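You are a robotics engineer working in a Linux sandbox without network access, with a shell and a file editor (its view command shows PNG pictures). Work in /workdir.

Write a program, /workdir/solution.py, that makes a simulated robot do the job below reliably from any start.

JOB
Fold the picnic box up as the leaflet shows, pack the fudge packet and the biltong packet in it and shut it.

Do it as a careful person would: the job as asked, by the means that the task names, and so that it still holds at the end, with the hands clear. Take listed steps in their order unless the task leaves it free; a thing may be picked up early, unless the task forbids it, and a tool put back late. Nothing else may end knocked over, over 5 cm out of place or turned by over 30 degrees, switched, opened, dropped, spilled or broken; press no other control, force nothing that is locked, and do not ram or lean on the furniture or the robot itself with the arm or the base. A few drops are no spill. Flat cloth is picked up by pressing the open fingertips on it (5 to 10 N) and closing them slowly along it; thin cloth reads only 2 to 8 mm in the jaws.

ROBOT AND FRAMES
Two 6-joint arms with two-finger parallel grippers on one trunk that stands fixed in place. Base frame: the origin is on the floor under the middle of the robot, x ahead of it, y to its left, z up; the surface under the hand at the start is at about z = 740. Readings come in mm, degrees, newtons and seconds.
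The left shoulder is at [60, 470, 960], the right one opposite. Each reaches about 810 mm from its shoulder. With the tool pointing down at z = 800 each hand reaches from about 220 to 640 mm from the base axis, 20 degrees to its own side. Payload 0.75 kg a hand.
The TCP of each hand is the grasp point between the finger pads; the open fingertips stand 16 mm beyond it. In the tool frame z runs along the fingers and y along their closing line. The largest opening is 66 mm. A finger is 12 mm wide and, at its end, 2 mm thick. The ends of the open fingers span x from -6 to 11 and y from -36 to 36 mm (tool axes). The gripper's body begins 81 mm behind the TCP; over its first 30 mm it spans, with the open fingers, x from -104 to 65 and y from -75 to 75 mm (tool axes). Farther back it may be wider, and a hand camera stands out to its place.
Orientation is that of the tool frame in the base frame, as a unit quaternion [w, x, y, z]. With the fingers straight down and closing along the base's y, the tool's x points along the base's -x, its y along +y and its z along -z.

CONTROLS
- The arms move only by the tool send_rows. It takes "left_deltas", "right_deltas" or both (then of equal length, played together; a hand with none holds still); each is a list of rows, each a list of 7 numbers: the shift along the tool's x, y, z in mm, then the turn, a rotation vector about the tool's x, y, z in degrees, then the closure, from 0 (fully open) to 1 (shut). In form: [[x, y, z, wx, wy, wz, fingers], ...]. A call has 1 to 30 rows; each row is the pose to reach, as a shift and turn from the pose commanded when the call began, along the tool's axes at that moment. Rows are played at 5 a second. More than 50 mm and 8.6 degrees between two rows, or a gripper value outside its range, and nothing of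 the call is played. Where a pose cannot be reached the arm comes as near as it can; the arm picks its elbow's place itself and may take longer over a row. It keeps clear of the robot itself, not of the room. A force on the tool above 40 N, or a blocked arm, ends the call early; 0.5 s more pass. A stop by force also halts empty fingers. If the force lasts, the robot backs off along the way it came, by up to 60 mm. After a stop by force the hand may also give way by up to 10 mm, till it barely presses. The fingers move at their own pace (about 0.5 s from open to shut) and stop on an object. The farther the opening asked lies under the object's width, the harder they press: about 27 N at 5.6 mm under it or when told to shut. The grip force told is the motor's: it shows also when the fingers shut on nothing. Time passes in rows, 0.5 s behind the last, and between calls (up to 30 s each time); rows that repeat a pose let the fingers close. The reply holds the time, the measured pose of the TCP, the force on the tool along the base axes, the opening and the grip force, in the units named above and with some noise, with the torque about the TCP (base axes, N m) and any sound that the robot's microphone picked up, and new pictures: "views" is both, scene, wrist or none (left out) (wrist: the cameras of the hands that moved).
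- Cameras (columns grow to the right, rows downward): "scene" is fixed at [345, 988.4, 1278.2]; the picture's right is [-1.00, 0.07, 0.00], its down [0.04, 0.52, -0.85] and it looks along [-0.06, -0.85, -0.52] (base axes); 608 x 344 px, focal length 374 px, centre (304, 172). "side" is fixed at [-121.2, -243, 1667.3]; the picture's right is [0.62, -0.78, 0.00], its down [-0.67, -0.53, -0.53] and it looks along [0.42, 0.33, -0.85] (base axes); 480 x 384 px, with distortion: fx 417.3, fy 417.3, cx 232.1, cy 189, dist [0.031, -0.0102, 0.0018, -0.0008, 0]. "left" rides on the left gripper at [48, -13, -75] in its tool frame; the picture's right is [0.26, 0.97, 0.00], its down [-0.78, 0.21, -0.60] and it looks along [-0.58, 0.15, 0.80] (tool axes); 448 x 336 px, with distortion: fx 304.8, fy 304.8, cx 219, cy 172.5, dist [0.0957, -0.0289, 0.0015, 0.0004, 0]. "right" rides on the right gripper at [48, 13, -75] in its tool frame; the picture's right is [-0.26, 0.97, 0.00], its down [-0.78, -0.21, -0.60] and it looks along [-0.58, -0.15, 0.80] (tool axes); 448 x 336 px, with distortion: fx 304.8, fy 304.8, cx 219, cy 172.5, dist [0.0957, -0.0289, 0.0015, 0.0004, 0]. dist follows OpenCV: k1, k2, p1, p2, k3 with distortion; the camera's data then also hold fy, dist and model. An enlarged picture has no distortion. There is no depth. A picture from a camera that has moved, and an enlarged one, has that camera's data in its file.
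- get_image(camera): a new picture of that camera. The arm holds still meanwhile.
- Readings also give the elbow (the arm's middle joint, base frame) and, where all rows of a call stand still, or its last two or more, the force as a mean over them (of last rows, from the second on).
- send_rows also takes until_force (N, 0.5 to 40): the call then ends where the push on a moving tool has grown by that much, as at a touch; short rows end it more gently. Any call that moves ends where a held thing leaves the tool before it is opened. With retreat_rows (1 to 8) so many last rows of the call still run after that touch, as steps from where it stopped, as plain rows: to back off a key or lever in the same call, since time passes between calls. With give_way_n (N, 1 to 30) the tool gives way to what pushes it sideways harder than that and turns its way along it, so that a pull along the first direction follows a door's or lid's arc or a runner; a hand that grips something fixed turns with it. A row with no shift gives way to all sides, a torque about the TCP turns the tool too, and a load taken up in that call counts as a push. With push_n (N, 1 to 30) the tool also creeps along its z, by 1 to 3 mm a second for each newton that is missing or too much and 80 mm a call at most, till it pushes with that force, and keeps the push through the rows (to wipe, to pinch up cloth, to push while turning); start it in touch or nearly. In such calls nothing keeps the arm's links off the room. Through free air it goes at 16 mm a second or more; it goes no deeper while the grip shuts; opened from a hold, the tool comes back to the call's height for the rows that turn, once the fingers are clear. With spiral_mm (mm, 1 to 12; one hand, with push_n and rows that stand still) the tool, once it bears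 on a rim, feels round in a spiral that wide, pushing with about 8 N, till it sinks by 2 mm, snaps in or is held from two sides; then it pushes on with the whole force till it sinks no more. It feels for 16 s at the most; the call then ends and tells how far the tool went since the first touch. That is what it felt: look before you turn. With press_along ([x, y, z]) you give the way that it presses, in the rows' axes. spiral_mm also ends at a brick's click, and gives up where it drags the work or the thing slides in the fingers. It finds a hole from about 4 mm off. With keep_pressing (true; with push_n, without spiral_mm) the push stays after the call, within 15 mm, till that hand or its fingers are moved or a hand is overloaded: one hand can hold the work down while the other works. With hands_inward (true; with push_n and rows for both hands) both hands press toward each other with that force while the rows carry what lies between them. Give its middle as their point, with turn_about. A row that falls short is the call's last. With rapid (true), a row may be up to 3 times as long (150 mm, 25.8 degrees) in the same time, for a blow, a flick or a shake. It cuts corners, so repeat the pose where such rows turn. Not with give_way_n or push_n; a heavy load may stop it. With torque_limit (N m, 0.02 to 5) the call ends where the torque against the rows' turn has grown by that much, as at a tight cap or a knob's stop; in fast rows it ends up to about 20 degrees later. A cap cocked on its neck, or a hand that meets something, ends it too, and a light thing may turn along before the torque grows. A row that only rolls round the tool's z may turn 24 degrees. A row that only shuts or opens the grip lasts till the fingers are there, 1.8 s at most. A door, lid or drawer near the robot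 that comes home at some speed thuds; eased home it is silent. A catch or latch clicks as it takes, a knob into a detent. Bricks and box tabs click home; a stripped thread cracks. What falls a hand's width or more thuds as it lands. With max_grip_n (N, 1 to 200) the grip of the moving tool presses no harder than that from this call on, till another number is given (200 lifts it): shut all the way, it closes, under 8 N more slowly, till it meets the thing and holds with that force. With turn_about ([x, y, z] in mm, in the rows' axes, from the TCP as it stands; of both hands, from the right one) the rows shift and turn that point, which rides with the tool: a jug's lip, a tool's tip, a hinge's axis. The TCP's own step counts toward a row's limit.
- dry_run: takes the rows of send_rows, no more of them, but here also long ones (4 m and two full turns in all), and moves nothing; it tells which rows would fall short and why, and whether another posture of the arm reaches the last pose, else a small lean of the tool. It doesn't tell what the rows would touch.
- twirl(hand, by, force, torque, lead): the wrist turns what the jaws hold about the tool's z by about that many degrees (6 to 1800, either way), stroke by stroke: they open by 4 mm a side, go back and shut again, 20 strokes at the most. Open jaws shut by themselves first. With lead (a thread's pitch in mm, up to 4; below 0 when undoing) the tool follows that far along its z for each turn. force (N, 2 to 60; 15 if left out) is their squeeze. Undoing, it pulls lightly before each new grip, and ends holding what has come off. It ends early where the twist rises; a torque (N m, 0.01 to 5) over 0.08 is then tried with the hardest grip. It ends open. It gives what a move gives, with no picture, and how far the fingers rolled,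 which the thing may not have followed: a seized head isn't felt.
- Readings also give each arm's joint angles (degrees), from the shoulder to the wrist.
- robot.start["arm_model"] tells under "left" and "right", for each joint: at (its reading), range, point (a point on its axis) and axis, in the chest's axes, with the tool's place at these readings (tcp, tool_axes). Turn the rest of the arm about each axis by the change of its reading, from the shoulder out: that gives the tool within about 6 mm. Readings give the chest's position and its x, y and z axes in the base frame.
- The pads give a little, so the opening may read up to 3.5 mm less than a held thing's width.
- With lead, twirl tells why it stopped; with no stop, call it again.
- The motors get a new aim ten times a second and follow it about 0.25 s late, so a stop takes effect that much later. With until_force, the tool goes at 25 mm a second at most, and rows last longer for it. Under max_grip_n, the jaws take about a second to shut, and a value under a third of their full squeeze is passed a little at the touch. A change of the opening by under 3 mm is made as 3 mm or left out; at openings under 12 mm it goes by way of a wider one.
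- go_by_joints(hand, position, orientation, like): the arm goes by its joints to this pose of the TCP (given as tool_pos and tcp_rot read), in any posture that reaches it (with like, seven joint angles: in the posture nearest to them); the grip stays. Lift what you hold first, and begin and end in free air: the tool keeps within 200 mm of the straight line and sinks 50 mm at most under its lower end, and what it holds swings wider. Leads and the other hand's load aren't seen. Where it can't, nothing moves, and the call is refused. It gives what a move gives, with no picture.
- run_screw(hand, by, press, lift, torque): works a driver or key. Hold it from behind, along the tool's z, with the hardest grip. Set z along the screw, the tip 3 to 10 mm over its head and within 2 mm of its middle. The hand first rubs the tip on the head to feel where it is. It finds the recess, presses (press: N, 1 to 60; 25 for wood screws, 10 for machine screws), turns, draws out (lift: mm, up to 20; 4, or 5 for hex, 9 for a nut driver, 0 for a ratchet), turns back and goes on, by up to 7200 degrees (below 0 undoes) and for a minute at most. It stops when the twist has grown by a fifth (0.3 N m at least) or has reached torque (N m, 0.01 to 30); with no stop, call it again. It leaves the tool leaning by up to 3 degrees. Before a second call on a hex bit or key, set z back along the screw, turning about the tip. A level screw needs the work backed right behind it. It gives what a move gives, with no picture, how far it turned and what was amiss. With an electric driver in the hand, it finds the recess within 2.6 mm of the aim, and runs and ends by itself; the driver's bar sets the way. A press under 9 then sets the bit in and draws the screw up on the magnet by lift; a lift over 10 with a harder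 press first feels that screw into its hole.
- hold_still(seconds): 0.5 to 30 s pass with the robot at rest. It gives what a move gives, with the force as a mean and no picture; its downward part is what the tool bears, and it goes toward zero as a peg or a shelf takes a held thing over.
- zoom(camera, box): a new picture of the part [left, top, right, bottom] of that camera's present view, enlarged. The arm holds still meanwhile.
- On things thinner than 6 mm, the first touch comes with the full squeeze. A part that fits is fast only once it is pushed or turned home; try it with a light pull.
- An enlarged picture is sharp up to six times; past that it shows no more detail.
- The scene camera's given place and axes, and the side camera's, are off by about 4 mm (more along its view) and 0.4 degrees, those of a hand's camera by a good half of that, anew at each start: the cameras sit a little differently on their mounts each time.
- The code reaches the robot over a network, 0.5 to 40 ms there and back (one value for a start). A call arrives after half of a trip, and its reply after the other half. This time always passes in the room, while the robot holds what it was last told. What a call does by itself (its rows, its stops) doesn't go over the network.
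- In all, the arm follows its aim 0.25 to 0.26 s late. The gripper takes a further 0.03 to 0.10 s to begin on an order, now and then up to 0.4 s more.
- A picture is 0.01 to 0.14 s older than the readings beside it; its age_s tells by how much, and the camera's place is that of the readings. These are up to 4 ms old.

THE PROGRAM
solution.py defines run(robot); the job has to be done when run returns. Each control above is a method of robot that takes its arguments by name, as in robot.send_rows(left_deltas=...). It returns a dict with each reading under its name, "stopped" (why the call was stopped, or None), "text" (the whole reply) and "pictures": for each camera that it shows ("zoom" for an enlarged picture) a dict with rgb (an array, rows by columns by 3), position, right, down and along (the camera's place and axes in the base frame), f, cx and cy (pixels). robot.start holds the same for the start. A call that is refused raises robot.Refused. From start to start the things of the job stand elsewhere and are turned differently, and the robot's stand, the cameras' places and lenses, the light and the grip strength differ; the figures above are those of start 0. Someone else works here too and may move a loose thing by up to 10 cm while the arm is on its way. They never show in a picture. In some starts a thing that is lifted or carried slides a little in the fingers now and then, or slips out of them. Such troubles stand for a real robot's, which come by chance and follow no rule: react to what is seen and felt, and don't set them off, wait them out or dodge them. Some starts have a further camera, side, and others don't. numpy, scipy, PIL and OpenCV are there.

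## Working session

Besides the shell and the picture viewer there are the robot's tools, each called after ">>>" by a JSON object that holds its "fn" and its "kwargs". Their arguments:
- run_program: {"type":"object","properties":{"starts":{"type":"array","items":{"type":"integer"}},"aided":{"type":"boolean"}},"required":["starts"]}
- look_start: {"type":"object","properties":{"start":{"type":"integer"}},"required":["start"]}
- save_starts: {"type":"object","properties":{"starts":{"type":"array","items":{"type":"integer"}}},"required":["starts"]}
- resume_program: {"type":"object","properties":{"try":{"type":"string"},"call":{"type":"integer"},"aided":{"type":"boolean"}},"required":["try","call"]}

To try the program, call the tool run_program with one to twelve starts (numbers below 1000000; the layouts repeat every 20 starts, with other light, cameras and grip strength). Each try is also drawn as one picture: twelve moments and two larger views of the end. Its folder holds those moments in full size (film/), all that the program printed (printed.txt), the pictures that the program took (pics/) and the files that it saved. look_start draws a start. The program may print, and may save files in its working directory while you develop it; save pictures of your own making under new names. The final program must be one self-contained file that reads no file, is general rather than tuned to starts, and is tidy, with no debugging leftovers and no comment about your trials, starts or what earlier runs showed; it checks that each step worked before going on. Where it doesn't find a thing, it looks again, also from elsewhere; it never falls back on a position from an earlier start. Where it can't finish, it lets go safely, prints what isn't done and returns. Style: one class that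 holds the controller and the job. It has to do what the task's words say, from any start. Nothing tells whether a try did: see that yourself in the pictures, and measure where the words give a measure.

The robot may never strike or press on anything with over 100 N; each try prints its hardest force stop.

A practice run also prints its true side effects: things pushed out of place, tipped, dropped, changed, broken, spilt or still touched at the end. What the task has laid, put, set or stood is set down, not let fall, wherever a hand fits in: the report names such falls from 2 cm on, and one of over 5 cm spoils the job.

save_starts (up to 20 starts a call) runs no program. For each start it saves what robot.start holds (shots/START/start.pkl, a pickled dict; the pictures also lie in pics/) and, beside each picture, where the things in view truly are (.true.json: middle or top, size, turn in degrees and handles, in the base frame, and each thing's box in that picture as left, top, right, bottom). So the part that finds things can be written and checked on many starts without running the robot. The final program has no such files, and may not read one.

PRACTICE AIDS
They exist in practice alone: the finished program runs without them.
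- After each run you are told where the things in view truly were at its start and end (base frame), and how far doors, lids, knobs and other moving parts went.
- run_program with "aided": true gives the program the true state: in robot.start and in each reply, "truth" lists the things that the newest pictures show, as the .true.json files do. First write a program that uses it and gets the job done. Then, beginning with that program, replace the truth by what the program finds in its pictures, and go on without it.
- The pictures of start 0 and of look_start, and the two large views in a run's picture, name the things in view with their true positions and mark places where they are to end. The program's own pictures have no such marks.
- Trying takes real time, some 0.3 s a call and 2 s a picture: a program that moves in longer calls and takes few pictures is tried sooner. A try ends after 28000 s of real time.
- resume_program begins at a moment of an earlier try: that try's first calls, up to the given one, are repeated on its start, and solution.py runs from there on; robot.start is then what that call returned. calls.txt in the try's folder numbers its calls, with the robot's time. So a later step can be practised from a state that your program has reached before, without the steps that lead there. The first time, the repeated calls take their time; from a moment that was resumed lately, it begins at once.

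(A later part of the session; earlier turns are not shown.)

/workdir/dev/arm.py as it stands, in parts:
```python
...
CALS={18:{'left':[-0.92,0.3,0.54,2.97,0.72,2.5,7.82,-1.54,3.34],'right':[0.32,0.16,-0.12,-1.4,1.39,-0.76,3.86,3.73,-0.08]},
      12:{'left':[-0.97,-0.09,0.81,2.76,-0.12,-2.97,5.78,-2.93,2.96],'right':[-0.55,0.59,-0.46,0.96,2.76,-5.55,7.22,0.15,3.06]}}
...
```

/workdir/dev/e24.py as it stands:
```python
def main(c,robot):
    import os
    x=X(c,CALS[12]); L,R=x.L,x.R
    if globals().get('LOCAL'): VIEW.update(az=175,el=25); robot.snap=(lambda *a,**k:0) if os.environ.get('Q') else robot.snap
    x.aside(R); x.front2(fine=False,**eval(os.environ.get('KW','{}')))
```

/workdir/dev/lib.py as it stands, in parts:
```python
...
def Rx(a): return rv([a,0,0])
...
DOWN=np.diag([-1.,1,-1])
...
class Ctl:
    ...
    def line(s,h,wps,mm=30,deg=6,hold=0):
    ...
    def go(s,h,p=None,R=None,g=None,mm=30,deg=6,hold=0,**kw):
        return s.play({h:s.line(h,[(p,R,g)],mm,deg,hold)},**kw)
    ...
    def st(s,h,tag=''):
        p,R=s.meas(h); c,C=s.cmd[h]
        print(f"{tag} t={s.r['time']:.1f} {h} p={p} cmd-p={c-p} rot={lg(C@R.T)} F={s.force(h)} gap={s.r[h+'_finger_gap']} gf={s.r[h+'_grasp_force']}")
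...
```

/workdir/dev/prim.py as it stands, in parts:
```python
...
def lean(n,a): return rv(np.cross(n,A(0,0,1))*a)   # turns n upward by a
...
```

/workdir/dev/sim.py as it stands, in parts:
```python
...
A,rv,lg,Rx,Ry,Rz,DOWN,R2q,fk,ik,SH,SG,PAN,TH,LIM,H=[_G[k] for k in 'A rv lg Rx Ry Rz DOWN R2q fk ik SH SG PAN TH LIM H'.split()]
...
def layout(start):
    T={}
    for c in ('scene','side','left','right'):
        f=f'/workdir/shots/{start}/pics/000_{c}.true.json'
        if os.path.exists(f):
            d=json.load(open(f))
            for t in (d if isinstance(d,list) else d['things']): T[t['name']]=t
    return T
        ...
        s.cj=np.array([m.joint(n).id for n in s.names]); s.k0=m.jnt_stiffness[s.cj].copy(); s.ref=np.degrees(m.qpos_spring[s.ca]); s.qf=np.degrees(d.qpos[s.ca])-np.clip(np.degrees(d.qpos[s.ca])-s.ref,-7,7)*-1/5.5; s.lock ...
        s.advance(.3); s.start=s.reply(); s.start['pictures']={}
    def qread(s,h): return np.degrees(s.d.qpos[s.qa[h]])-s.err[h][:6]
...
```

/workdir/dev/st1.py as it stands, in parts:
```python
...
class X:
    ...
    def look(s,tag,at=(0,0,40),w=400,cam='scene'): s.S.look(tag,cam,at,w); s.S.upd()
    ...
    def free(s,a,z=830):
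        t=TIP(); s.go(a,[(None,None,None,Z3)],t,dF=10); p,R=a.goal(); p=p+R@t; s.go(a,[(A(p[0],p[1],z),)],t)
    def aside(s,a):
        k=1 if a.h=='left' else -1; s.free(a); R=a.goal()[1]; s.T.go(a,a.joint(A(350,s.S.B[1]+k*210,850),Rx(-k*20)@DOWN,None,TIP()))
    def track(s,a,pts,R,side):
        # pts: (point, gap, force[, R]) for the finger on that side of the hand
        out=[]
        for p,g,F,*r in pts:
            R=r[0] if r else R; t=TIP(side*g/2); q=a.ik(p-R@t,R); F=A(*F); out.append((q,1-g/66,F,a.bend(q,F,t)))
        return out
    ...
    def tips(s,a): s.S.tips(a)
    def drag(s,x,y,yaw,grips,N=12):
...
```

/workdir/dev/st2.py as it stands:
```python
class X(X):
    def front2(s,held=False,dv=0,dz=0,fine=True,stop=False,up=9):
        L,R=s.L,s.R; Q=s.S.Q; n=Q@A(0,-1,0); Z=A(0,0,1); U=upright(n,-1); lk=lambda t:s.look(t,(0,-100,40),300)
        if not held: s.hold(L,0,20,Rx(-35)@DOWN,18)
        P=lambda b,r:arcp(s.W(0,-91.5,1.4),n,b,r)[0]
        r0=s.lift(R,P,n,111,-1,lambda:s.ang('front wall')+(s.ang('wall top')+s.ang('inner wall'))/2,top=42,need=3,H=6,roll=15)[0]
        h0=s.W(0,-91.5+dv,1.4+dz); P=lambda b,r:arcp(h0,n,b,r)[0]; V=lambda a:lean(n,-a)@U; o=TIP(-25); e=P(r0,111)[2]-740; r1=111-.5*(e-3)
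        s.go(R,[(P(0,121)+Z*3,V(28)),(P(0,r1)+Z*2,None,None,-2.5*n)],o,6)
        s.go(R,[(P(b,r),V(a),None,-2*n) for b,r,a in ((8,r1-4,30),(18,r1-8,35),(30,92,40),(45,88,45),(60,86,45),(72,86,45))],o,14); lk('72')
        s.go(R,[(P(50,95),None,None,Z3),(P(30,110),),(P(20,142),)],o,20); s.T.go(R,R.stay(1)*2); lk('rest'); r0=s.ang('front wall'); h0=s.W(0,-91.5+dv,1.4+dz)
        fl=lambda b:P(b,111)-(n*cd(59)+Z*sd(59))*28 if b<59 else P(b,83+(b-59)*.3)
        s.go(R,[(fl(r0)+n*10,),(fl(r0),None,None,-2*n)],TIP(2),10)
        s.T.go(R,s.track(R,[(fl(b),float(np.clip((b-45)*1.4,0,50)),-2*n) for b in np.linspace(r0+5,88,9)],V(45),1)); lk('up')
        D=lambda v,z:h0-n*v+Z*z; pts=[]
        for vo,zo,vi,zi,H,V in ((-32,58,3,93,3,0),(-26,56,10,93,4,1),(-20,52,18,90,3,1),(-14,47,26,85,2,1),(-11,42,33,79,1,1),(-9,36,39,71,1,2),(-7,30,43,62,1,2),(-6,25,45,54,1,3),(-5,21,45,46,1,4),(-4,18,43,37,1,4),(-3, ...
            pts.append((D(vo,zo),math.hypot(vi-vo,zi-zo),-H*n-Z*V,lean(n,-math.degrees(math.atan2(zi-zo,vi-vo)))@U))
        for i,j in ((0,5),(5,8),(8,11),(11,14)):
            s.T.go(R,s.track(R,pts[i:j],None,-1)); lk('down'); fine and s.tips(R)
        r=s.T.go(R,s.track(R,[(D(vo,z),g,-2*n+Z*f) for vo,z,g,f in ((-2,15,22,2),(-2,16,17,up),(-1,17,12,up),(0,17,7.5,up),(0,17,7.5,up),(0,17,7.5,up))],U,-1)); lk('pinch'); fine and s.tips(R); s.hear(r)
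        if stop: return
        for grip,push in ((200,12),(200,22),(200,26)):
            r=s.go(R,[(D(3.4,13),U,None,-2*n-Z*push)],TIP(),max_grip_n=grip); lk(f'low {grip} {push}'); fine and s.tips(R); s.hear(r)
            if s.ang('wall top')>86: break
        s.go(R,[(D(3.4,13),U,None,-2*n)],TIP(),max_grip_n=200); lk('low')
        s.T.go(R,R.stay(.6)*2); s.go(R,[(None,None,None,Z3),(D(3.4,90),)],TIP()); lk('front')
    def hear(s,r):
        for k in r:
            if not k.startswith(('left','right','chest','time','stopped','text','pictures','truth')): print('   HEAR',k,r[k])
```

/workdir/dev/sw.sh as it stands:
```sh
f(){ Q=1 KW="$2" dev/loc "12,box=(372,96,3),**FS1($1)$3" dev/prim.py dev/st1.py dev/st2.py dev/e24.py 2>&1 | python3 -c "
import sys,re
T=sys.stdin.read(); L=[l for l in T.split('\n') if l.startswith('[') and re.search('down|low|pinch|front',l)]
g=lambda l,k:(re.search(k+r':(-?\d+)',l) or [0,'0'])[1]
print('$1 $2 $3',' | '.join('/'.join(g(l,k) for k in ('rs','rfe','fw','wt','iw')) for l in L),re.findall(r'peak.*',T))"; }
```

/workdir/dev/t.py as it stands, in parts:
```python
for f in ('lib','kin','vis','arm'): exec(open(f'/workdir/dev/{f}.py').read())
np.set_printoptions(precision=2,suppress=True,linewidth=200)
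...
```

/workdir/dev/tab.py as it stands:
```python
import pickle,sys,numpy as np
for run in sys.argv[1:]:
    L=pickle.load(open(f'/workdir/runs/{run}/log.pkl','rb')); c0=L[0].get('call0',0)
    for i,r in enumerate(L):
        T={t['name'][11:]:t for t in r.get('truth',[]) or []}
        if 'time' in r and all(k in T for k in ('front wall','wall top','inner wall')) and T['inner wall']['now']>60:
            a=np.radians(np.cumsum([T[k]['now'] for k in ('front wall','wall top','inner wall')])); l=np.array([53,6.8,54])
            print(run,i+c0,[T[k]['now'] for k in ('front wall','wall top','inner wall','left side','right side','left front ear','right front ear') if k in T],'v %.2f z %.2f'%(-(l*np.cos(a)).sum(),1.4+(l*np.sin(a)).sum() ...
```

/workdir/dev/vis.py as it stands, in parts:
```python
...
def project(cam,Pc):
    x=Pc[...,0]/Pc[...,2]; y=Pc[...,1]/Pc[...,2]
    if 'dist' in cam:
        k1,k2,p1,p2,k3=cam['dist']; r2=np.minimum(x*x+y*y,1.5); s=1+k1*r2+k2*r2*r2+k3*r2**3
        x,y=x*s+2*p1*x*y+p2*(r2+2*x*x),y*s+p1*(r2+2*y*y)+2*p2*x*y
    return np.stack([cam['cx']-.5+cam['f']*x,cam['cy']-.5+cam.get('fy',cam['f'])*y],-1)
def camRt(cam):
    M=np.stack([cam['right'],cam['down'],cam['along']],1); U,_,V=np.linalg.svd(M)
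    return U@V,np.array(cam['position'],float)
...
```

View /workdir/dev/m.png

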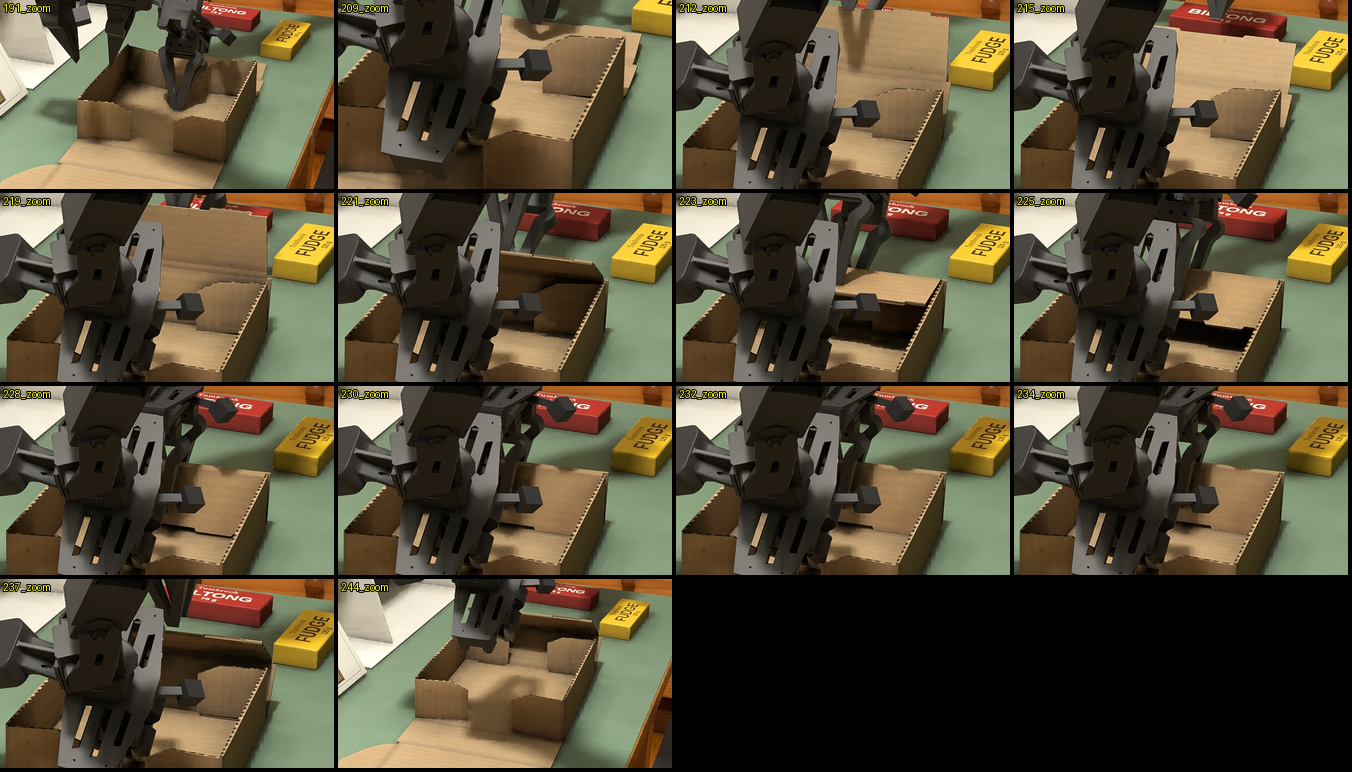

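```bash
cd /workdir; python3 - <<'E'
import re
s=open('dev/st2.py').read()
s=s.replace("stop=False,up=9)","stop=False,up=4,r0=-8,r1=2,zt=15)").replace("def front2(s,held=False,dv=0,dz=0,fine=True,stop=False,up=4,r0=-8,r1=2,zt=15)","def front2(s,held=False,dv=0,dz=0,fine=True,stop=False,up=4,a0=-8,a1=2,zt=15)")
old=s[s.index("        r=s.T.go(R,s.track(R,[(D(vo,z),g,-2*n+Z*f)"):s.index("        if stop: return")]
new='''        tl=lambda a:lean(n,-a)@U; vo=lambda a:-2+min(a,0)*.65
        s.T.go(R,s.track(R,[(D(vo(a0*f),zt),25+abs(a0)*.6*f*(a0<0),-2*n,tl(a0*f)) for f in (.5,1)],U,-1)); lk('low')
        r=s.T.go(R,s.track(R,[(D(vo(a)+2*f,zt),g,-2*n+Z*up,tl(a)) for f,g in ((0,22),(.1,18),(.25,14),(.4,11),(.6,7.5),(.8,7.5),(1,7.5),(1,7.5)) for a in [a0+(a1-a0)*f]],U,-1)); lk('pinch'); fine and s.tips(R); s.hear(r)
'''
s=s.replace(old,new); open('dev/st2.py','w').write(s)
E
grep -n "def front2" dev/st2.py; . dev/sw.sh; for kw in "a0=0,a1=0,up=9" "a0=-8,a1=2" "a0=-6,a1=0"  "a0=0,a1=8" "a0=-4,a1=4" "a0=-12,a1=0"; do f 91.3,96,90 "dict($kw)" ",mu_f=1.2,mu_c=1.1,grip=22"; done
```

```text
2:    def front2(s,held=False,dv=0,dz=0,fine=True,stop=False,up=4,a0=-8,a1=2,zt=15):
91.3,96,90 dict(a0=0,a1=0,up=9) ,mu_f=1.2,mu_c=1.1,grip=22 91/96/91/43/9 | 91/96/91/80/10 | 91/94/91/97/23 | 91/93/91/96/54 | 91/92/90/96/58 | 91/91/89/77/93 | 91/91/89/75/97 | 91/90/89/74/99 | 91/90/89/74/101 | 91/90/89/72/105 | 91/90/89/72/104 ['peak 35 {}']
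91.3,96,90 dict(a0=-8,a1=2) ,mu_f=1.2,mu_c=1.1,grip=22 91/96/91/43/9 | 91/96/91/80/10 | 91/94/91/97/23 | 91/93/91/96/54 ['peak 28 {}']
91.3,96,90 dict(a0=-6,a1=0) ,mu_f=1.2,mu_c=1.1,grip=22 91/96/91/43/9 | 91/96/91/80/10 | 91/94/91/97/23 | 91/93/91/96/54 | 91/93/91/96/58 | 91/90/90/71/106 | 91/90/90/72/107 | 91/90/90/72/107 | 91/90/89/94/87 | 91/90/90/92/88 | 91/90/89/92/88 ['peak 43 {}']
91.3,96,90 dict(a0=0,a1=8) ,mu_f=1.2,mu_c=1.1,grip=22 91/96/91/43/9 | 91/96/91/80/10 | 91/94/91/97/23 | 91/93/91/96/54 | 91/92/90/96/58 | 91/90/89/76/97 | 91/90/90/73/101 | 91/90/90/73/103 | 91/90/90/72/104 | 91/90/90/71/107 | 91/90/89/72/106 ['peak 35 {}']
91.3,96,90 dict(a0=-4,a1=4) ,mu_f=1.2,mu_c=1.1,grip=22 91/96/91/43/9 | 91/96/91/80/10 | 91/94/91/97/23 | 91/93/91/96/54 | 91/93/91/96/58 | 91/90/89/73/102 | 91/90/90/72/105 | 91/90/90/72/105 | 91/90/90/72/106 | 91/90/90/79/101 | 91/90/89/79/100 ['peak 37 {}']
91.3,96,90 dict(a0=-12,a1=0) ,mu_f=1.2,mu_c=1.1,grip=22 91/96/91/43/9 | 91/96/91/80/10 | 91/94/91/97/23 | 91/93/91/96/54 ['peak 28 {}']
```

```bash
cd /workdir; sed -i 's/box=(372,96,3)/box=(340,85,3)/' dev/sw.sh; sed -i 's/s.hold(L,0,20,Rx(-35)@DOWN,18)/s.hold(L,0,40,Rx(-35)@DOWN,18)/' dev/st2.py; . dev/sw.sh; for kw in "a0=-8,a1=2" "a0=-8,a1=0" "a0=-12,a1=0" "a0=-12,a1=0,up=0" "a0=-12,a1=-2" "a0=-15,a1=0,zt=12"; do f 91.3,96,90 "dict($kw)" ",mu_f=1.2,mu_c=1.1,grip=22"; done; Q=1 KW="dict(a0=-12,a1=0)" dev/loc "12,box=(340,85,3),**FS1(91.3,96,90),mu_f=1.2,mu_c=1.1,grip=22" dev/prim.py dev/st1.py dev/st2.py dev/e24.py | tail -3
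```

```text
91.3,96,90 dict(a0=-8,a1=2) ,mu_f=1.2,mu_c=1.1,grip=22 91/96/91/42/9 | 91/96/91/79/10 | 91/94/91/97/23 | 91/93/91/96/54 | 91/93/91/96/60 | 91/90/89/71/107 | 91/90/90/84/96 | 91/90/89/94/87 | 91/90/90/92/88 | 91/90/89/91/88 ['peak 32 {}']
91.3,96,90 dict(a0=-8,a1=0) ,mu_f=1.2,mu_c=1.1,grip=22 91/96/91/42/9 | 91/96/91/79/10 | 91/94/91/97/23 | 91/93/91/96/54 | 91/93/91/96/60 | 91/90/90/75/105 | 91/90/89/90/90 | 91/90/89/89/91 | 91/90/89/89/91 ['peak 29 {}']
91.3,96,90 dict(a0=-12,a1=0) ,mu_f=1.2,mu_c=1.1,grip=22 91/96/91/42/9 | 91/96/91/79/10 | 91/94/91/97/23 | 91/93/91/96/54 | 91/93/90/96/61 | 91/90/90/80/101 | 91/90/90/89/91 | 91/90/89/88/92 | 91/90/89/88/92 ['peak 30 {}']
91.3,96,90 dict(a0=-12,a1=0,up=0) ,mu_f=1.2,mu_c=1.1,grip=22 91/96/91/42/9 | 91/96/91/79/10 | 91/94/91/97/23 | 91/93/91/96/54 | 91/93/90/96/61 | 91/90/90/81/99 | 91/90/90/90/90 | 91/90/90/88/91 | 91/90/89/88/91 ['peak 34 {}']
91.3,96,90 dict(a0=-12,a1=-2) ,mu_f=1.2,mu_c=1.1,grip=22 91/96/91/42/9 | 91/96/91/79/10 | 91/94/91/97/23 | 91/93/91/96/54 | 91/93/90/96/61 | 91/90/91/73/108 | 91/90/90/93/87 | 91/90/90/92/88 | 91/90/89/91/88 ['peak 30 {}']
91.3,96,90 dict(a0=-15,a1=0,zt=12) ,mu_f=1.2,mu_c=1.1,grip=22 91/96/91/42/9 | 91/96/91/79/10 | 91/94/91/97/23 | 91/93/91/96/54 ['peak 29 {}']
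[41] front t=44.48 rs:91 ls:91 rbe:95 lbe:95 rfe:90 lfe:90 fw:89 wt:88 iw:92 [340.1, 89.7, 741.3] 3.0 0
9.3s real, 44s sim, peak 30 {}
near {}
```

```bash
cd /workdir; sed -i 's/a0=-8,a1=2,zt=15/a0=-12,a1=0,zt=15/' dev/st2.py; cat > dev/e28.py <<'E'
def main(c,robot):
    x=X(c,CALS[12]); L,R=x.L,x.R; x.look('start')
    x.drag(340,85,3,[(L,0,125,Rx(-15)@DOWN),(R,0,-125,Rx(25)@DOWN)]); x.aside(R)
    x.front2(); x.aside(R); x.free(L); x.look('end')
E
sed -n 158,170p runs/043_start12/calls.txt; python3 - <<'E'
import pickle
L=pickle.load(open('runs/043_start12/log.pkl','rb')); c0=L[0]['call0']
for i in range(158,170): r=L[i-c0]; print(i,r.get('hands'),r.get('left_tool_pos'),r.get('right_tool_pos'))
E
```

```text
158 251.4 s send_rows
159 251.4 s zoom
160 252.1 s send_rows
161 252.9 s send_rows
162 256.4 s send_rows
163 257.3 s send_rows
164 258.7 s send_rows
165 260.7 s send_rows
166 262.4 s send_rows
167 263.7 s send_rows
168 265.6 s send_rows
169 266.6 s send_rows
170 268.1 s send_rows
158 ['left'] [459.3, 155.1, 846.0] [382.7, 76.0, 758.0]
159 None None None
160 ['left'] [459.3, 155.2, 846.3] [382.7, 76.0, 758.0]
161 ['left'] [459.7, 155.0, 846.8] [382.7, 76.0, 758.0]
162 ['left'] [356.5, 311.1, 870.5] [382.7, 76.0, 758.0]
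163 ['right'] [356.3, 311.1, 870.6] [384.3, 76.7, 759.9]
164 ['right'] [356.1, 311.2, 870.6] [382.7, 76.7, 841.8]
165 ['right'] [355.9, 311.6, 870.2] [353.8, -111.5, 867.6]
166 ['left'] [388.0, 126.5, 846.6] [353.7, -112.9, 867.3]
167 ['left'] [392.1, 124.7, 770.9] [353.7, -113.0, 867.4]
168 ['left'] [390.9, 124.8, 759.5] [353.6, -113.1, 867.5]
169 ['right'] [390.9, 124.7, 759.5] [392.6, -86.5, 852.8]
```

```bash
cd /workdir; dev/rs 043_start12 165 dev/arm.py dev/prim.py dev/st1.py dev/st2.py dev/st3.py dev/e28.py
```

```text
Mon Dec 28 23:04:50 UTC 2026
```

>>> {"fn": "resume_program", "kwargs": {"try": "043_start12", "call": 165, "aided": true}}

```text
start 12: the program ran to its end; ended at 342 s after 75 calls; force stops 0; side effects: none; picture: runs/044_start12/film.png
truly, at the start (base frame, mm): picnic box middle [375.0, 124.0, 741.0], turned 8.0 degrees; fudge packet middle [304.0, -193.0, 751.0], turned -94.0 degrees; picnic box inside top [375.0, 126.0, 743.0], turned 8.0 degrees; biltong packet middle [424.0, -258.0, 751.0], turned 177.0 degrees; picnic box left side middle [263.0, 109.0, 741.0], turned to 0.0 degrees (shut 90.0, open 0.0); picnic box front wall middle [391.0, 7.0, 741.0], turned to -0.0 degrees (shut 90.0, open 0.0); picnic box left front ear middle [279.0, -7.0, 741.0], turned to -0.0 degrees (shut 90.0, open 0.0); picnic box wall top middle [395.0, -22.0, 741.0], turned to -0.0 degrees (shut 90.0, open 0.0); picnic box inner wall middle [399.0, -52.0, 741.0], turned to -0.0 degrees (shut 90.0, open 0.0); picnic box right side middle [487.0, 140.0, 741.0], turned to 0.0 degrees (shut 90.0, open 0.0); picnic box back wall middle [359.0, 242.0, 741.0], turned to -0.0 degrees (shut 90.0, open 0.0); picnic box right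 front ear middle [503.0, 23.0, 741.0], turned to -0.0 degrees (shut 90.0, open 0.0); picnic box left back ear middle [247.0, 225.0, 741.0], turned to 0.0 degrees (shut 90.0, open 0.0); picnic box right back ear middle [471.0, 256.0, 741.0], turned to 0.0 degrees (shut 90.0, open 0.0); picnic box lid middle [344.0, 354.0, 741.0], turned to 0.0 degrees (shut 90.0, open 0.0); soap mould leaflet middle [676.0, -126.0, 873.0], turned 90.0 degrees
truly, at the end (base frame, mm): picnic box middle [345.0, 86.0, 741.0], turned 3.0 degrees; fudge packet middle [304.0, -193.0, 751.0], turned -94.0 degrees; picnic box inside top [345.0, 88.0, 743.0], turned 3.0 degrees; biltong packet middle [424.0, -258.0, 751.0], turned 177.0 degrees; picnic box right back ear middle [399.0, 171.0, 767.0], turned to 102.7 degrees (shut 90.0, open 0.0); picnic box left back ear middle [285.0, 169.0, 767.0], turned to 96.1 degrees (shut 90.0, open 0.0); picnic box back wall middle [340.0, 204.0, 742.0], turned to 0.0 degrees (shut 90.0, open 0.0); picnic box left side middle [259.0, 82.0, 768.0], turned to 91.4 degrees (shut 90.0, open 0.0); picnic box right side middle [431.0, 90.0, 768.0], turned to 91.4 degrees (shut 90.0, open 0.0); picnic box wall top middle [349.0, -2.0, 795.0], turned to 79.7 degrees (shut 90.0, open 0.0); picnic box inner wall middle [349.0, 2.0, 770.0], turned to 99.4 degrees (shut 90.0, open 0.0); picnic box front wall middle [349.0, -5.0, 768.0], turned to 89.6 degrees (shut 90.0, open 0.0); picnic box left front ear middle [293.0, -5.0, 767.0], turned to 89.6 degrees (shut 90.0, open 0.0); picnic box right front ear middle [406.0, 1.0, 767.0], turned to 89.6 degrees (shut 90.0, open 0.0); picnic box lid middle [335.0, 317.0, 742.0], turned to -0.0 degrees (shut 90.0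, open 0.0); picnic box left lid wing middle [232.0, 316.0, 742.0], turned to 0.0 degrees (shut 90.0, open 0.0)
truly, parts that move: picnic box left side turns from 90 (shut) to 0 (open) degrees: 0 at the start, 0 to 162 on the way, 91.4 at the end; picnic box front wall turns from 90 (shut) to 0 (open) degrees: -0 at the start, -0 to 90.9 on the way, 89.6 at the end; picnic box left front ear turns from 90 (shut) to 0 (open) degrees: -0 at the start, -78.9 to 172 on the way, 89.6 at the end; picnic box wall top turns from 90 (shut) to 0 (open) degrees: -0 at the start, -1.3 to 97.7 on the way, 79.7 at the end; picnic box inner wall turns from 90 (shut) to 0 (open) degrees: -0 at the start, -0.9 to 110.5 on the way, 99.4 at the end; picnic box right side turns from 90 (shut) to 0 (open) degrees: 0 at the start, 0 to 92 on the way, 91.4 at the end; picnic box back wall turns from 90 (shut) to 0 (open) degrees: -0 at the start, -0 to -0 on the way, 0 at the end; picnic box right front ear turns from 90 (shut) to 0 (open) degrees: -0 at the start, -43.4 to 172 on the way, 89.6 at the end
```

```bash
cd /workdir; dev/show 4 0.55 3; python3 dev/tab.py $(ls runs | tail -1)
```

```text
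[166] start t=260.7 lfe:96 rfe:102 lbe:96 rbe:103 [386.0, 95.0, 742.0] 3.0 0
   drag 0 47.273837000851394 [array([380.9, 220.7, 743.9]), array([392.4, -29.3, 742.4])]
   drag 1 1.9854062610183525 [array([334.1, 211.8, 744.7]), array([346.9, -41.2, 743.4])]
[177] dragged t=273.1 ls:92 lfe:96 rs:92 rfe:102 lbe:96 rbe:103 [344.0, 85.0, 742.0] 3.0 0
   stroke from 0.05 to 42: off -16.9 gf 0.1 tip [  -8.6 -158.    78.2]
[191] lift t=291.7 ls:92 lfe:96 rs:92 rfe:102 lbe:96 rbe:103 [345.0, 85.0, 741.0] 3.0 0
   stroke from 0.1 to 42: off -15.4 gf 0.1 tip [  -8.8 -159.5   78.5]
[196] lift t=299.6 ls:92 fw:1 lfe:96 rs:92 rfe:102 lbe:96 rbe:103 [345.0, 85.0, 741.0] 3.0 0
   stroke from 0.65 to 42: off -17.1 gf 0.0 tip [ -10.6 -157.8   76.3]
[201] lift t=307.3 ls:92 fw:5 lfe:96 wt:-1 iw:-1 rs:92 rfe:102 lbe:96 rbe:103 [345.0, 86.0, 741.0] 3.0 0
[204] 72 t=311.8 ls:92 fw:68 lfe:96 wt:7 iw:6 rs:92 rfe:102 lbe:96 rbe:103 [345.0, 86.0, 741.0] 3.0 0
[207] rest t=314.6 ls:92 fw:30 lfe:96 wt:1 iw:1 rs:92 rfe:102 lbe:96 rbe:103 [345.0, 86.0, 741.0] 3.0 0
[210] up t=318.7 ls:92 fw:86 lfe:96 wt:4 iw:4 rs:92 rfe:102 lbe:96 rbe:103 [345.0, 86.0, 741.0] 3.0 0
[212] down t=320.2 ls:92 fw:91 lfe:100 wt:39 iw:14 rs:92 rfe:102 lbe:96 rbe:103 [345.0, 86.0, 741.0] 3.0 0
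    right +y [  0.4 -57.   82.9] -y [   0.6 -100.7   45.5] F [-4.5 -4.7  2.9] T [ 8.3  6.6 10. ] gap 57.6 gf 0.1 dq [-0.1  0.2 -0.1 -1.   0.4  0.8]
[214] down t=321.4 ls:92 fw:91 lfe:97 wt:66 iw:26 rs:92 rfe:102 lbe:96 rbe:103 [345.0, 86.0, 741.0] 3.0 0
    right +y [  0.7 -46.5  56.7] -y [  0.8 -96.4  27.8] F [-3.2 -6.5  4.7] T [17.   0.2  0. ] gap 57.6 gf 0.0 dq [ 0.1  0.1 -0.1 -0.6  0.2  0.6]
[216] down t=322.6 ls:91 fw:91 lfe:97 wt:76 iw:45 rs:92 rfe:101 lbe:96 rbe:103 [345.0, 86.0, 741.0] 3.0 0
    right +y [  1.4 -49.8  36.9] -y [  1.5 -91.8  23.1] F [-4.9 -8.2 10.8] T [ 8.3  6.6 -1. ] gap 44.2 gf 3.6 dq [ 0.2  0.5  0.1 -0.8  0.1  0.6]
STOPPED stopped in row 3 (right hand): the held thing left the tool; the commanded pose is now the
[219] down t=325.3 ls:91 fw:90 lfe:92 wt:97 iw:53 rs:91 rfe:92 lbe:96 rbe:103 [345.0, 86.0, 741.0] 3.0 0
    right +y [  2.8 -63.   20.4] -y [  3.  -91.6  19.5] F [ 3.1 -1.7  7.3] T [-29.4  12.4   8. ] gap 28.6 gf 5.4 dq [ 0.3 -0.   0.7 -0.5 -0.   0.8]
[221] low t=326.7 ls:91 fw:90 lfe:91 wt:98 iw:56 rs:91 rfe:92 lbe:96 rbe:103 [345.0, 86.0, 741.0] 3.0 0
[223] pinch t=328.9 ls:91 fw:90 lfe:90 wt:70 iw:110 rs:91 rfe:90 lbe:96 rbe:103 [345.0, 86.0, 741.0] 3.0 0
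    right +y [  1.4 -82.4  21.3] -y [  1.4 -91.2  21.1] F [ 3.1 -1.4  0.1] T [-32.9   2.6  -1. ] gap 8.8 gf 12.0 dq [ 0.4  0.6 -0.1 -0.8  0.1  0.7]
[225] low 200 12 t=330.2 ls:91 fw:90 lfe:90 wt:80 iw:101 rs:91 rfe:90 lbe:96 rbe:103 [345.0, 86.0, 741.0] 3.0 0
    right +y [  1.1 -82.1  19.4] -y [  1.1 -91.1  19.2] F [-0.1 -5.1 18.2] T [-23.4  12.1   0. ] gap 9.0 gf 12.3 dq [ 0.4  0.8 -0.5 -1.   0.6  1. ]
   HEAR heard click, click
[227] low 200 22 t=331.2 ls:91 fw:90 lfe:90 wt:80 iw:101 rs:91 rfe:90 lbe:96 rbe:103 [345.0, 86.0, 741.0] 3.0 0
    right +y [  0.6 -82.   12. ] -y [  0.7 -91.5  11.8] F [ 2.2 -0.9 19.6] T [-22.7   7.1  -4. ] gap 9.5 gf 13.4 dq [ 0.3 -0.  -0.5 -1.1  1.1  1. ]
[229] low 200 26 t=331.9 ls:91 fw:90 lfe:90 wt:80 iw:101 rs:91 rfe:90 lbe:96 rbe:103 [345.0, 86.0, 741.0] 3.0 0
    right +y [  0.  -82.3   7.1] -y [  0.1 -91.5   6.9] F [ 3.3  2.4 19. ] T [-13.6   8.7  -9. ] gap 9.2 gf 13.1 dq [ 0.4 -0.4 -0.7 -1.2  1.8  1.2]
[231] low t=333.6 ls:91 fw:90 lfe:90 wt:80 iw:101 rs:91 rfe:90 lbe:96 rbe:103 [345.0, 86.0, 742.0] 3.0 0
[234] front t=336.3 ls:91 fw:90 lfe:90 wt:80 iw:99 rs:91 rfe:90 lbe:96 rbe:103 [345.0, 86.0, 741.0] 3.0 0
[240] end t=341.5 ls:91 fw:90 lfe:90 wt:80 iw:99 rs:91 rfe:90 lbe:96 rbe:103 [345.0, 86.0, 741.0] 3.0 0
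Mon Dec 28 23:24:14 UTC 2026
044_start12 222 [90.4, 69.5, 110.5, 91.4, 91.4, 89.9, 89.9] v 6.38 z 2.74 8.8 12.0
044_start12 224 [90.4, 79.6, 100.8, 91.4, 91.4, 89.9, 89.9] v 6.31 z 1.58 9.0 12.3
044_start12 226 [89.7, 79.7, 100.7, 91.4, 91.4, 89.6, 89.6] v 6.31 z 1.65 9.5 13.4
044_start12 228 [89.7, 79.7, 100.7, 91.4, 91.4, 89.6, 89.6] v 6.31 z 1.65 9.2 13.1
044_start12 230 [89.7, 79.7, 100.7, 91.4, 91.4, 89.6, 89.6] v 6.31 z 1.65 8.8 12.2
044_start12 232 [89.6, 79.7, 99.4, 91.4, 91.4, 89.6, 89.6] v 7.54 z 1.68 26.6 0.0
044_start12 233 [89.6, 79.7, 99.4, 91.4, 91.4, 89.6, 89.6] v 7.54 z 1.68 26.6 0.1
044_start12 235 [89.6, 79.7, 99.4, 91.4, 91.4, 89.6, 89.6] v 7.54 z 1.68 26.6 0.0
044_start12 236 [89.6, 79.7, 99.4, 91.4, 91.4, 89.6, 89.6] v 7.54 z 1.68 26.6 0.0
044_start12 237 [89.6, 79.7, 99.4, 91.4, 91.4, 89.6, 89.6] v 7.54 z 1.68 26.6 0.0
044_start12 238 [89.6, 79.7, 99.4, 91.4, 91.4, 89.6, 89.6] v 7.54 z 1.68 26.6 0.1
044_start12 239 [89.6, 79.7, 99.4, 91.4, 91.4, 89.6, 89.6] v 7.54 z 1.68 26.6 0.0
```

View /workdir/dev/m.png

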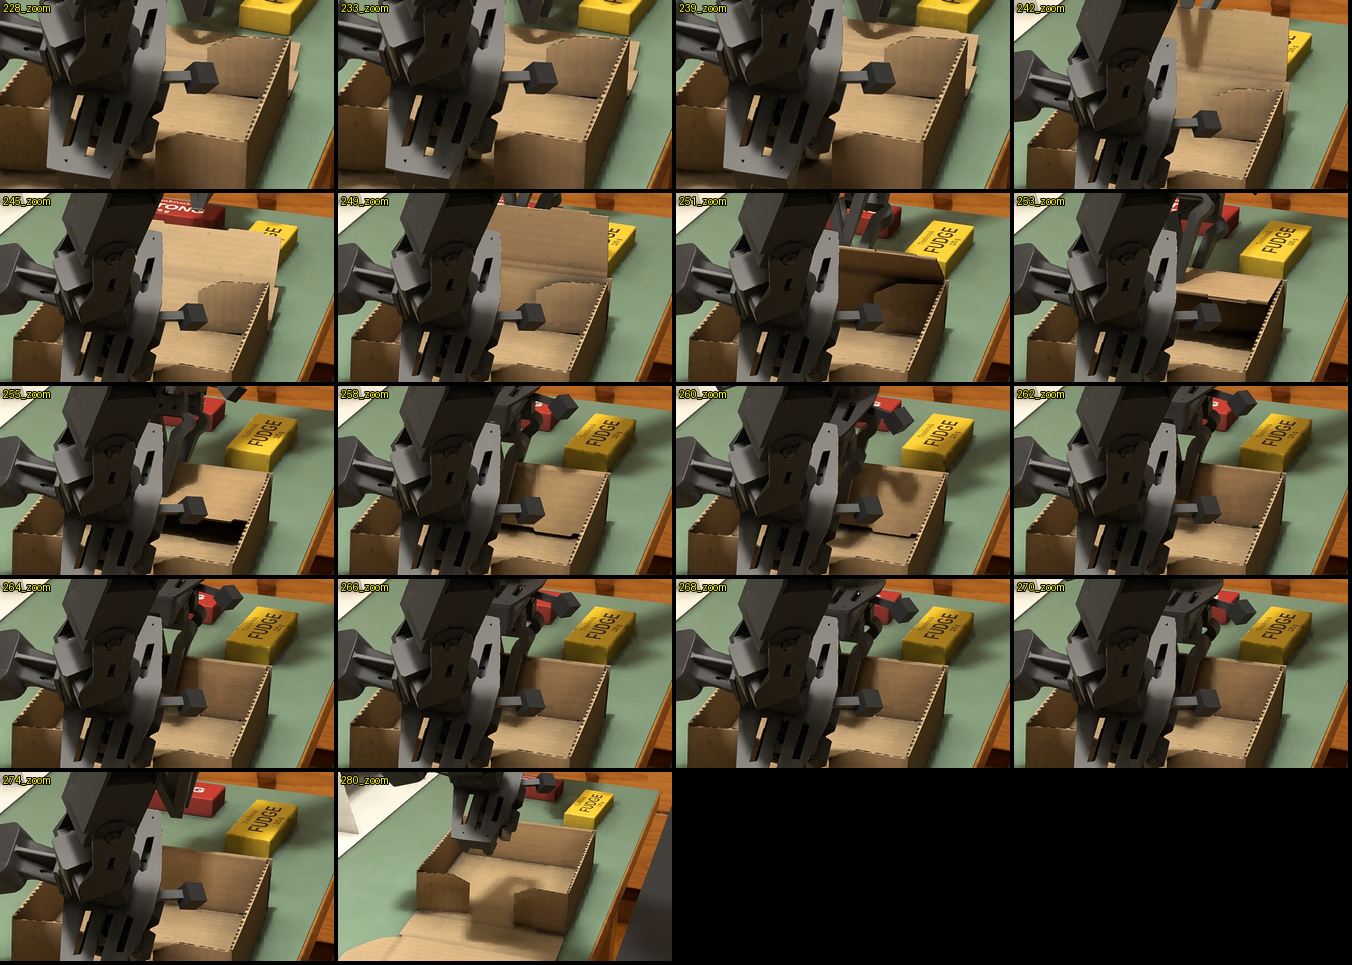

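```bash
cd /workdir; cat > dev/lay.py <<'E'
import sys; sys.path.insert(0,'dev')
from sim import layout
import numpy as np,cv2,pickle
for f in ('lib','kin','vis'): exec(open(f'dev/{f}.py').read())
tiles=[]
for k in range(20):
    T=layout(k); st=pickle.load(open(f'shots/{k}/start.pkl','rb')); P=st['pictures']
    # top view from the fixed cameras
    xs,ys=np.meshgrid(np.arange(720,80,-2.5),np.arange(720,-480,-2.5),indexing='ij'); G=np.stack([xs,ys,740+0*xs],-1)
    cam=P['scene']; R,t=camRt(cam); uv=project(cam,(G-t)@R).astype('f'); img=cv2.remap(cam['rgb'],uv[...,0],uv[...,1],cv2.INTER_LINEAR)
    px=lambda p:(int((720-p[1])/2.5),int((720-p[0])/2.5))
    s=''
    for n,sz in (('fudge packet',(110,45)),('biltong packet',(120,50))):
        if n in T:
            t=T[n]; C=[A(*t['centre'])+Rz(t['yaw'])@A(a*sz[0]/2,b*sz[1]/2,0) for a,b in ((1,1),(1,-1),(-1,-1),(-1,1))]
            cv2.polylines(img,[np.array([px(c) for c in C])],True,(0,0,255),1); s+=f" {n[:4]} {t['centre'][:2]} {t['yaw']}"
    cv2.line(img,px((720,-140)),px((80,-140)),(255,255,255),1); cv2.putText(img,str(k),(3,14),0,.5,(255,255,0),1)
    print(k,T['picnic box']['centre'][:2],T['picnic box']['yaw'],s,[n for n in P],[(n,t['centre'][:2]) for n,t in T.items() if 'picnic' not in n and 'packet' not in n], st['left_tool_pos'],st['right_tool_pos'])
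    tiles.append(img[:,:,::-1])
cv2.imwrite('dev/m.png',np.vstack([np.hstack(tiles[i:i+4]) for i in range(0,20,4)]))
E
python3 dev/lay.py
```

```text
0 [320.0, 197.0] -6.0  fudg [229.0, -144.0] -96.0 bilt [352.0, -195.0] 99.0 ['scene', 'right', 'left', 'side'] [('soap mould leaflet', [576.0, -126.0])] [455.2, 333.7, 1013.4] [338.1, -99.1, 973.6]
1 [281.0, 186.0] 19.0  fudg [292.0, -224.0] 102.0 bilt [397.0, -139.0] -61.0 ['scene', 'right', 'left', 'side'] [('soap mould leaflet', [576.0, -126.0])] [328.1, 131.5, 1040.2] [334.6, -112.5, 1039.6]
2 [382.0, 243.0] 18.0  fudg [344.0, -33.0] -106.0 bilt [508.0, -43.0] -108.0 ['scene', 'right', 'left', 'side'] [] [429.5, 310.2, 1046.0] [350.1, -34.3, 1005.6]
3 [364.0, 154.0] 9.0  fudg [314.0, -134.0] -92.0 bilt [428.0, -137.0] -129.0 ['scene', 'right', 'left', 'side'] [] [424.8, 290.7, 983.1] [340.6, -88.5, 1010.2]
4 [372.0, 127.0] -5.0  fudg [306.0, -151.0] -95.0 bilt [425.0, -211.0] 67.0 ['scene', 'right', 'left', 'side'] [] [389.6, 148.9, 942.8] [318.0, -153.8, 1027.5]
5 [385.0, 211.0] -1.0  fudg [255.0, -66.0] -107.0 bilt [418.0, -70.0] 179.0 ['scene', 'right', 'left', 'side'] [] [386.8, 373.9, 1019.1] [349.4, -40.2, 1017.7]
6 [373.0, 155.0] -4.0  fudg [315.0, -164.0] -99.0 bilt [429.0, -187.0] 46.0 ['scene', 'right', 'left', 'side'] [] [412.1, 252.7, 971.4] [336.7, -104.7, 1024.4]
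7 [311.0, 183.0] 21.0  fudg [271.0, -107.0] 130.0 bilt [422.0, -116.0] -23.0 ['scene', 'right', 'left', 'side'] [('soap mould leaflet', [626.0, -76.0])] [453.2, 347.1, 996.6] [340.0, -92.9, 992.5]
8 [259.0, 76.0] 12.0  fudg [234.0, -258.0] -68.0 bilt [379.0, -287.0] -66.0 ['scene', 'right', 'left', 'side'] [] [342.3, 87.2, 966.9] [351.5, -297.7, 1039.2]
9 [361.0, 187.0] 13.0  fudg [318.0, -131.0] -92.0 bilt [416.0, -178.0] -120.0 ['scene', 'right', 'left', 'side'] [] [404.7, 203.9, 969.3] [269.3, -103.4, 1057.3]
10 [367.0, 135.0] -14.0  fudg [364.0, -205.0] -103.0 bilt [491.0, -265.0] -20.0 ['scene', 'right', 'left', 'side'] [] [334.1, 115.0, 997.6] [325.9, -135.3, 986.0]
11 [354.0, 186.0] 4.0  fudg [262.0, -77.0] -112.0 bilt [377.0, -180.0] 68.0 ['scene', 'right', 'left', 'side'] [] [397.4, 259.2, 989.9] [274.1, -90.9, 1068.5]
12 [375.0, 124.0] 8.0  fudg [304.0, -193.0] -94.0 bilt [424.0, -258.0] 177.0 ['scene', 'right', 'left', 'side'] [('soap mould leaflet', [676.0, -126.0])] [342.6, 81.9, 967.8] [418.5, -258.4, 1018.0]
13 [371.0, 88.0] -17.0  fudg [321.0, -250.0] -107.0 bilt [411.0, -328.0] 89.0 ['scene', 'right', 'left', 'side'] [] [338.1, 103.8, 1042.6] [361.5, -210.0, 1034.4]
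14 [333.0, 95.0] 23.0  fudg [293.0, -279.0] -90.0 bilt [406.0, -270.0] 81.0 ['scene', 'right', 'left', 'side'] [('soap mould leaflet', [626.0, -226.0])] [337.0, 104.8, 990.6] [388.3, -291.8, 1011.7]
15 [336.0, 21.0] 0.0  fudg [317.0, -226.0] -157.0 bilt [338.0, -355.0] -135.0 ['scene', 'right', 'left', 'side'] [('soap mould leaflet', [626.0, -226.0])] [349.3, 49.7, 1016.6] [384.4, -308.3, 1006.4]
16 [378.0, 150.0] 30.0  fudg [401.0, -290.0] 172.0 bilt [443.0, -144.0] -18.0 ['scene', 'right', 'left', 'side'] [] [331.7, 121.3, 1002.6] [334.2, -112.6, 1014.0]
17 [400.0, 122.0] 0.0  fudg [361.0, -174.0] 73.0 bilt [479.0, -295.0] 145.0 ['scene', 'right', 'left', 'side'] [('soap mould leaflet', [726.0, -176.0])] [345.1, 71.7, 1021.1] [451.3, -295.1, 998.0]
18 [363.0, 75.0] 3.0  fudg [327.0, -161.0] 175.0 bilt [460.0, -203.0] 93.0 ['scene', 'right', 'left', 'side'] [('soap mould leaflet', [626.0, -126.0])] [334.8, 112.3, 1020.8] [368.9, -195.4, 1012.3]
19 [365.0, 109.0] 34.0  fudg [371.0, -221.0] 112.0 bilt [483.0, -143.0] -59.0 ['scene', 'right', 'left', 'side'] [] [320.1, 150.7, 1013.5] [316.2, -157.9, 1070.9]
```

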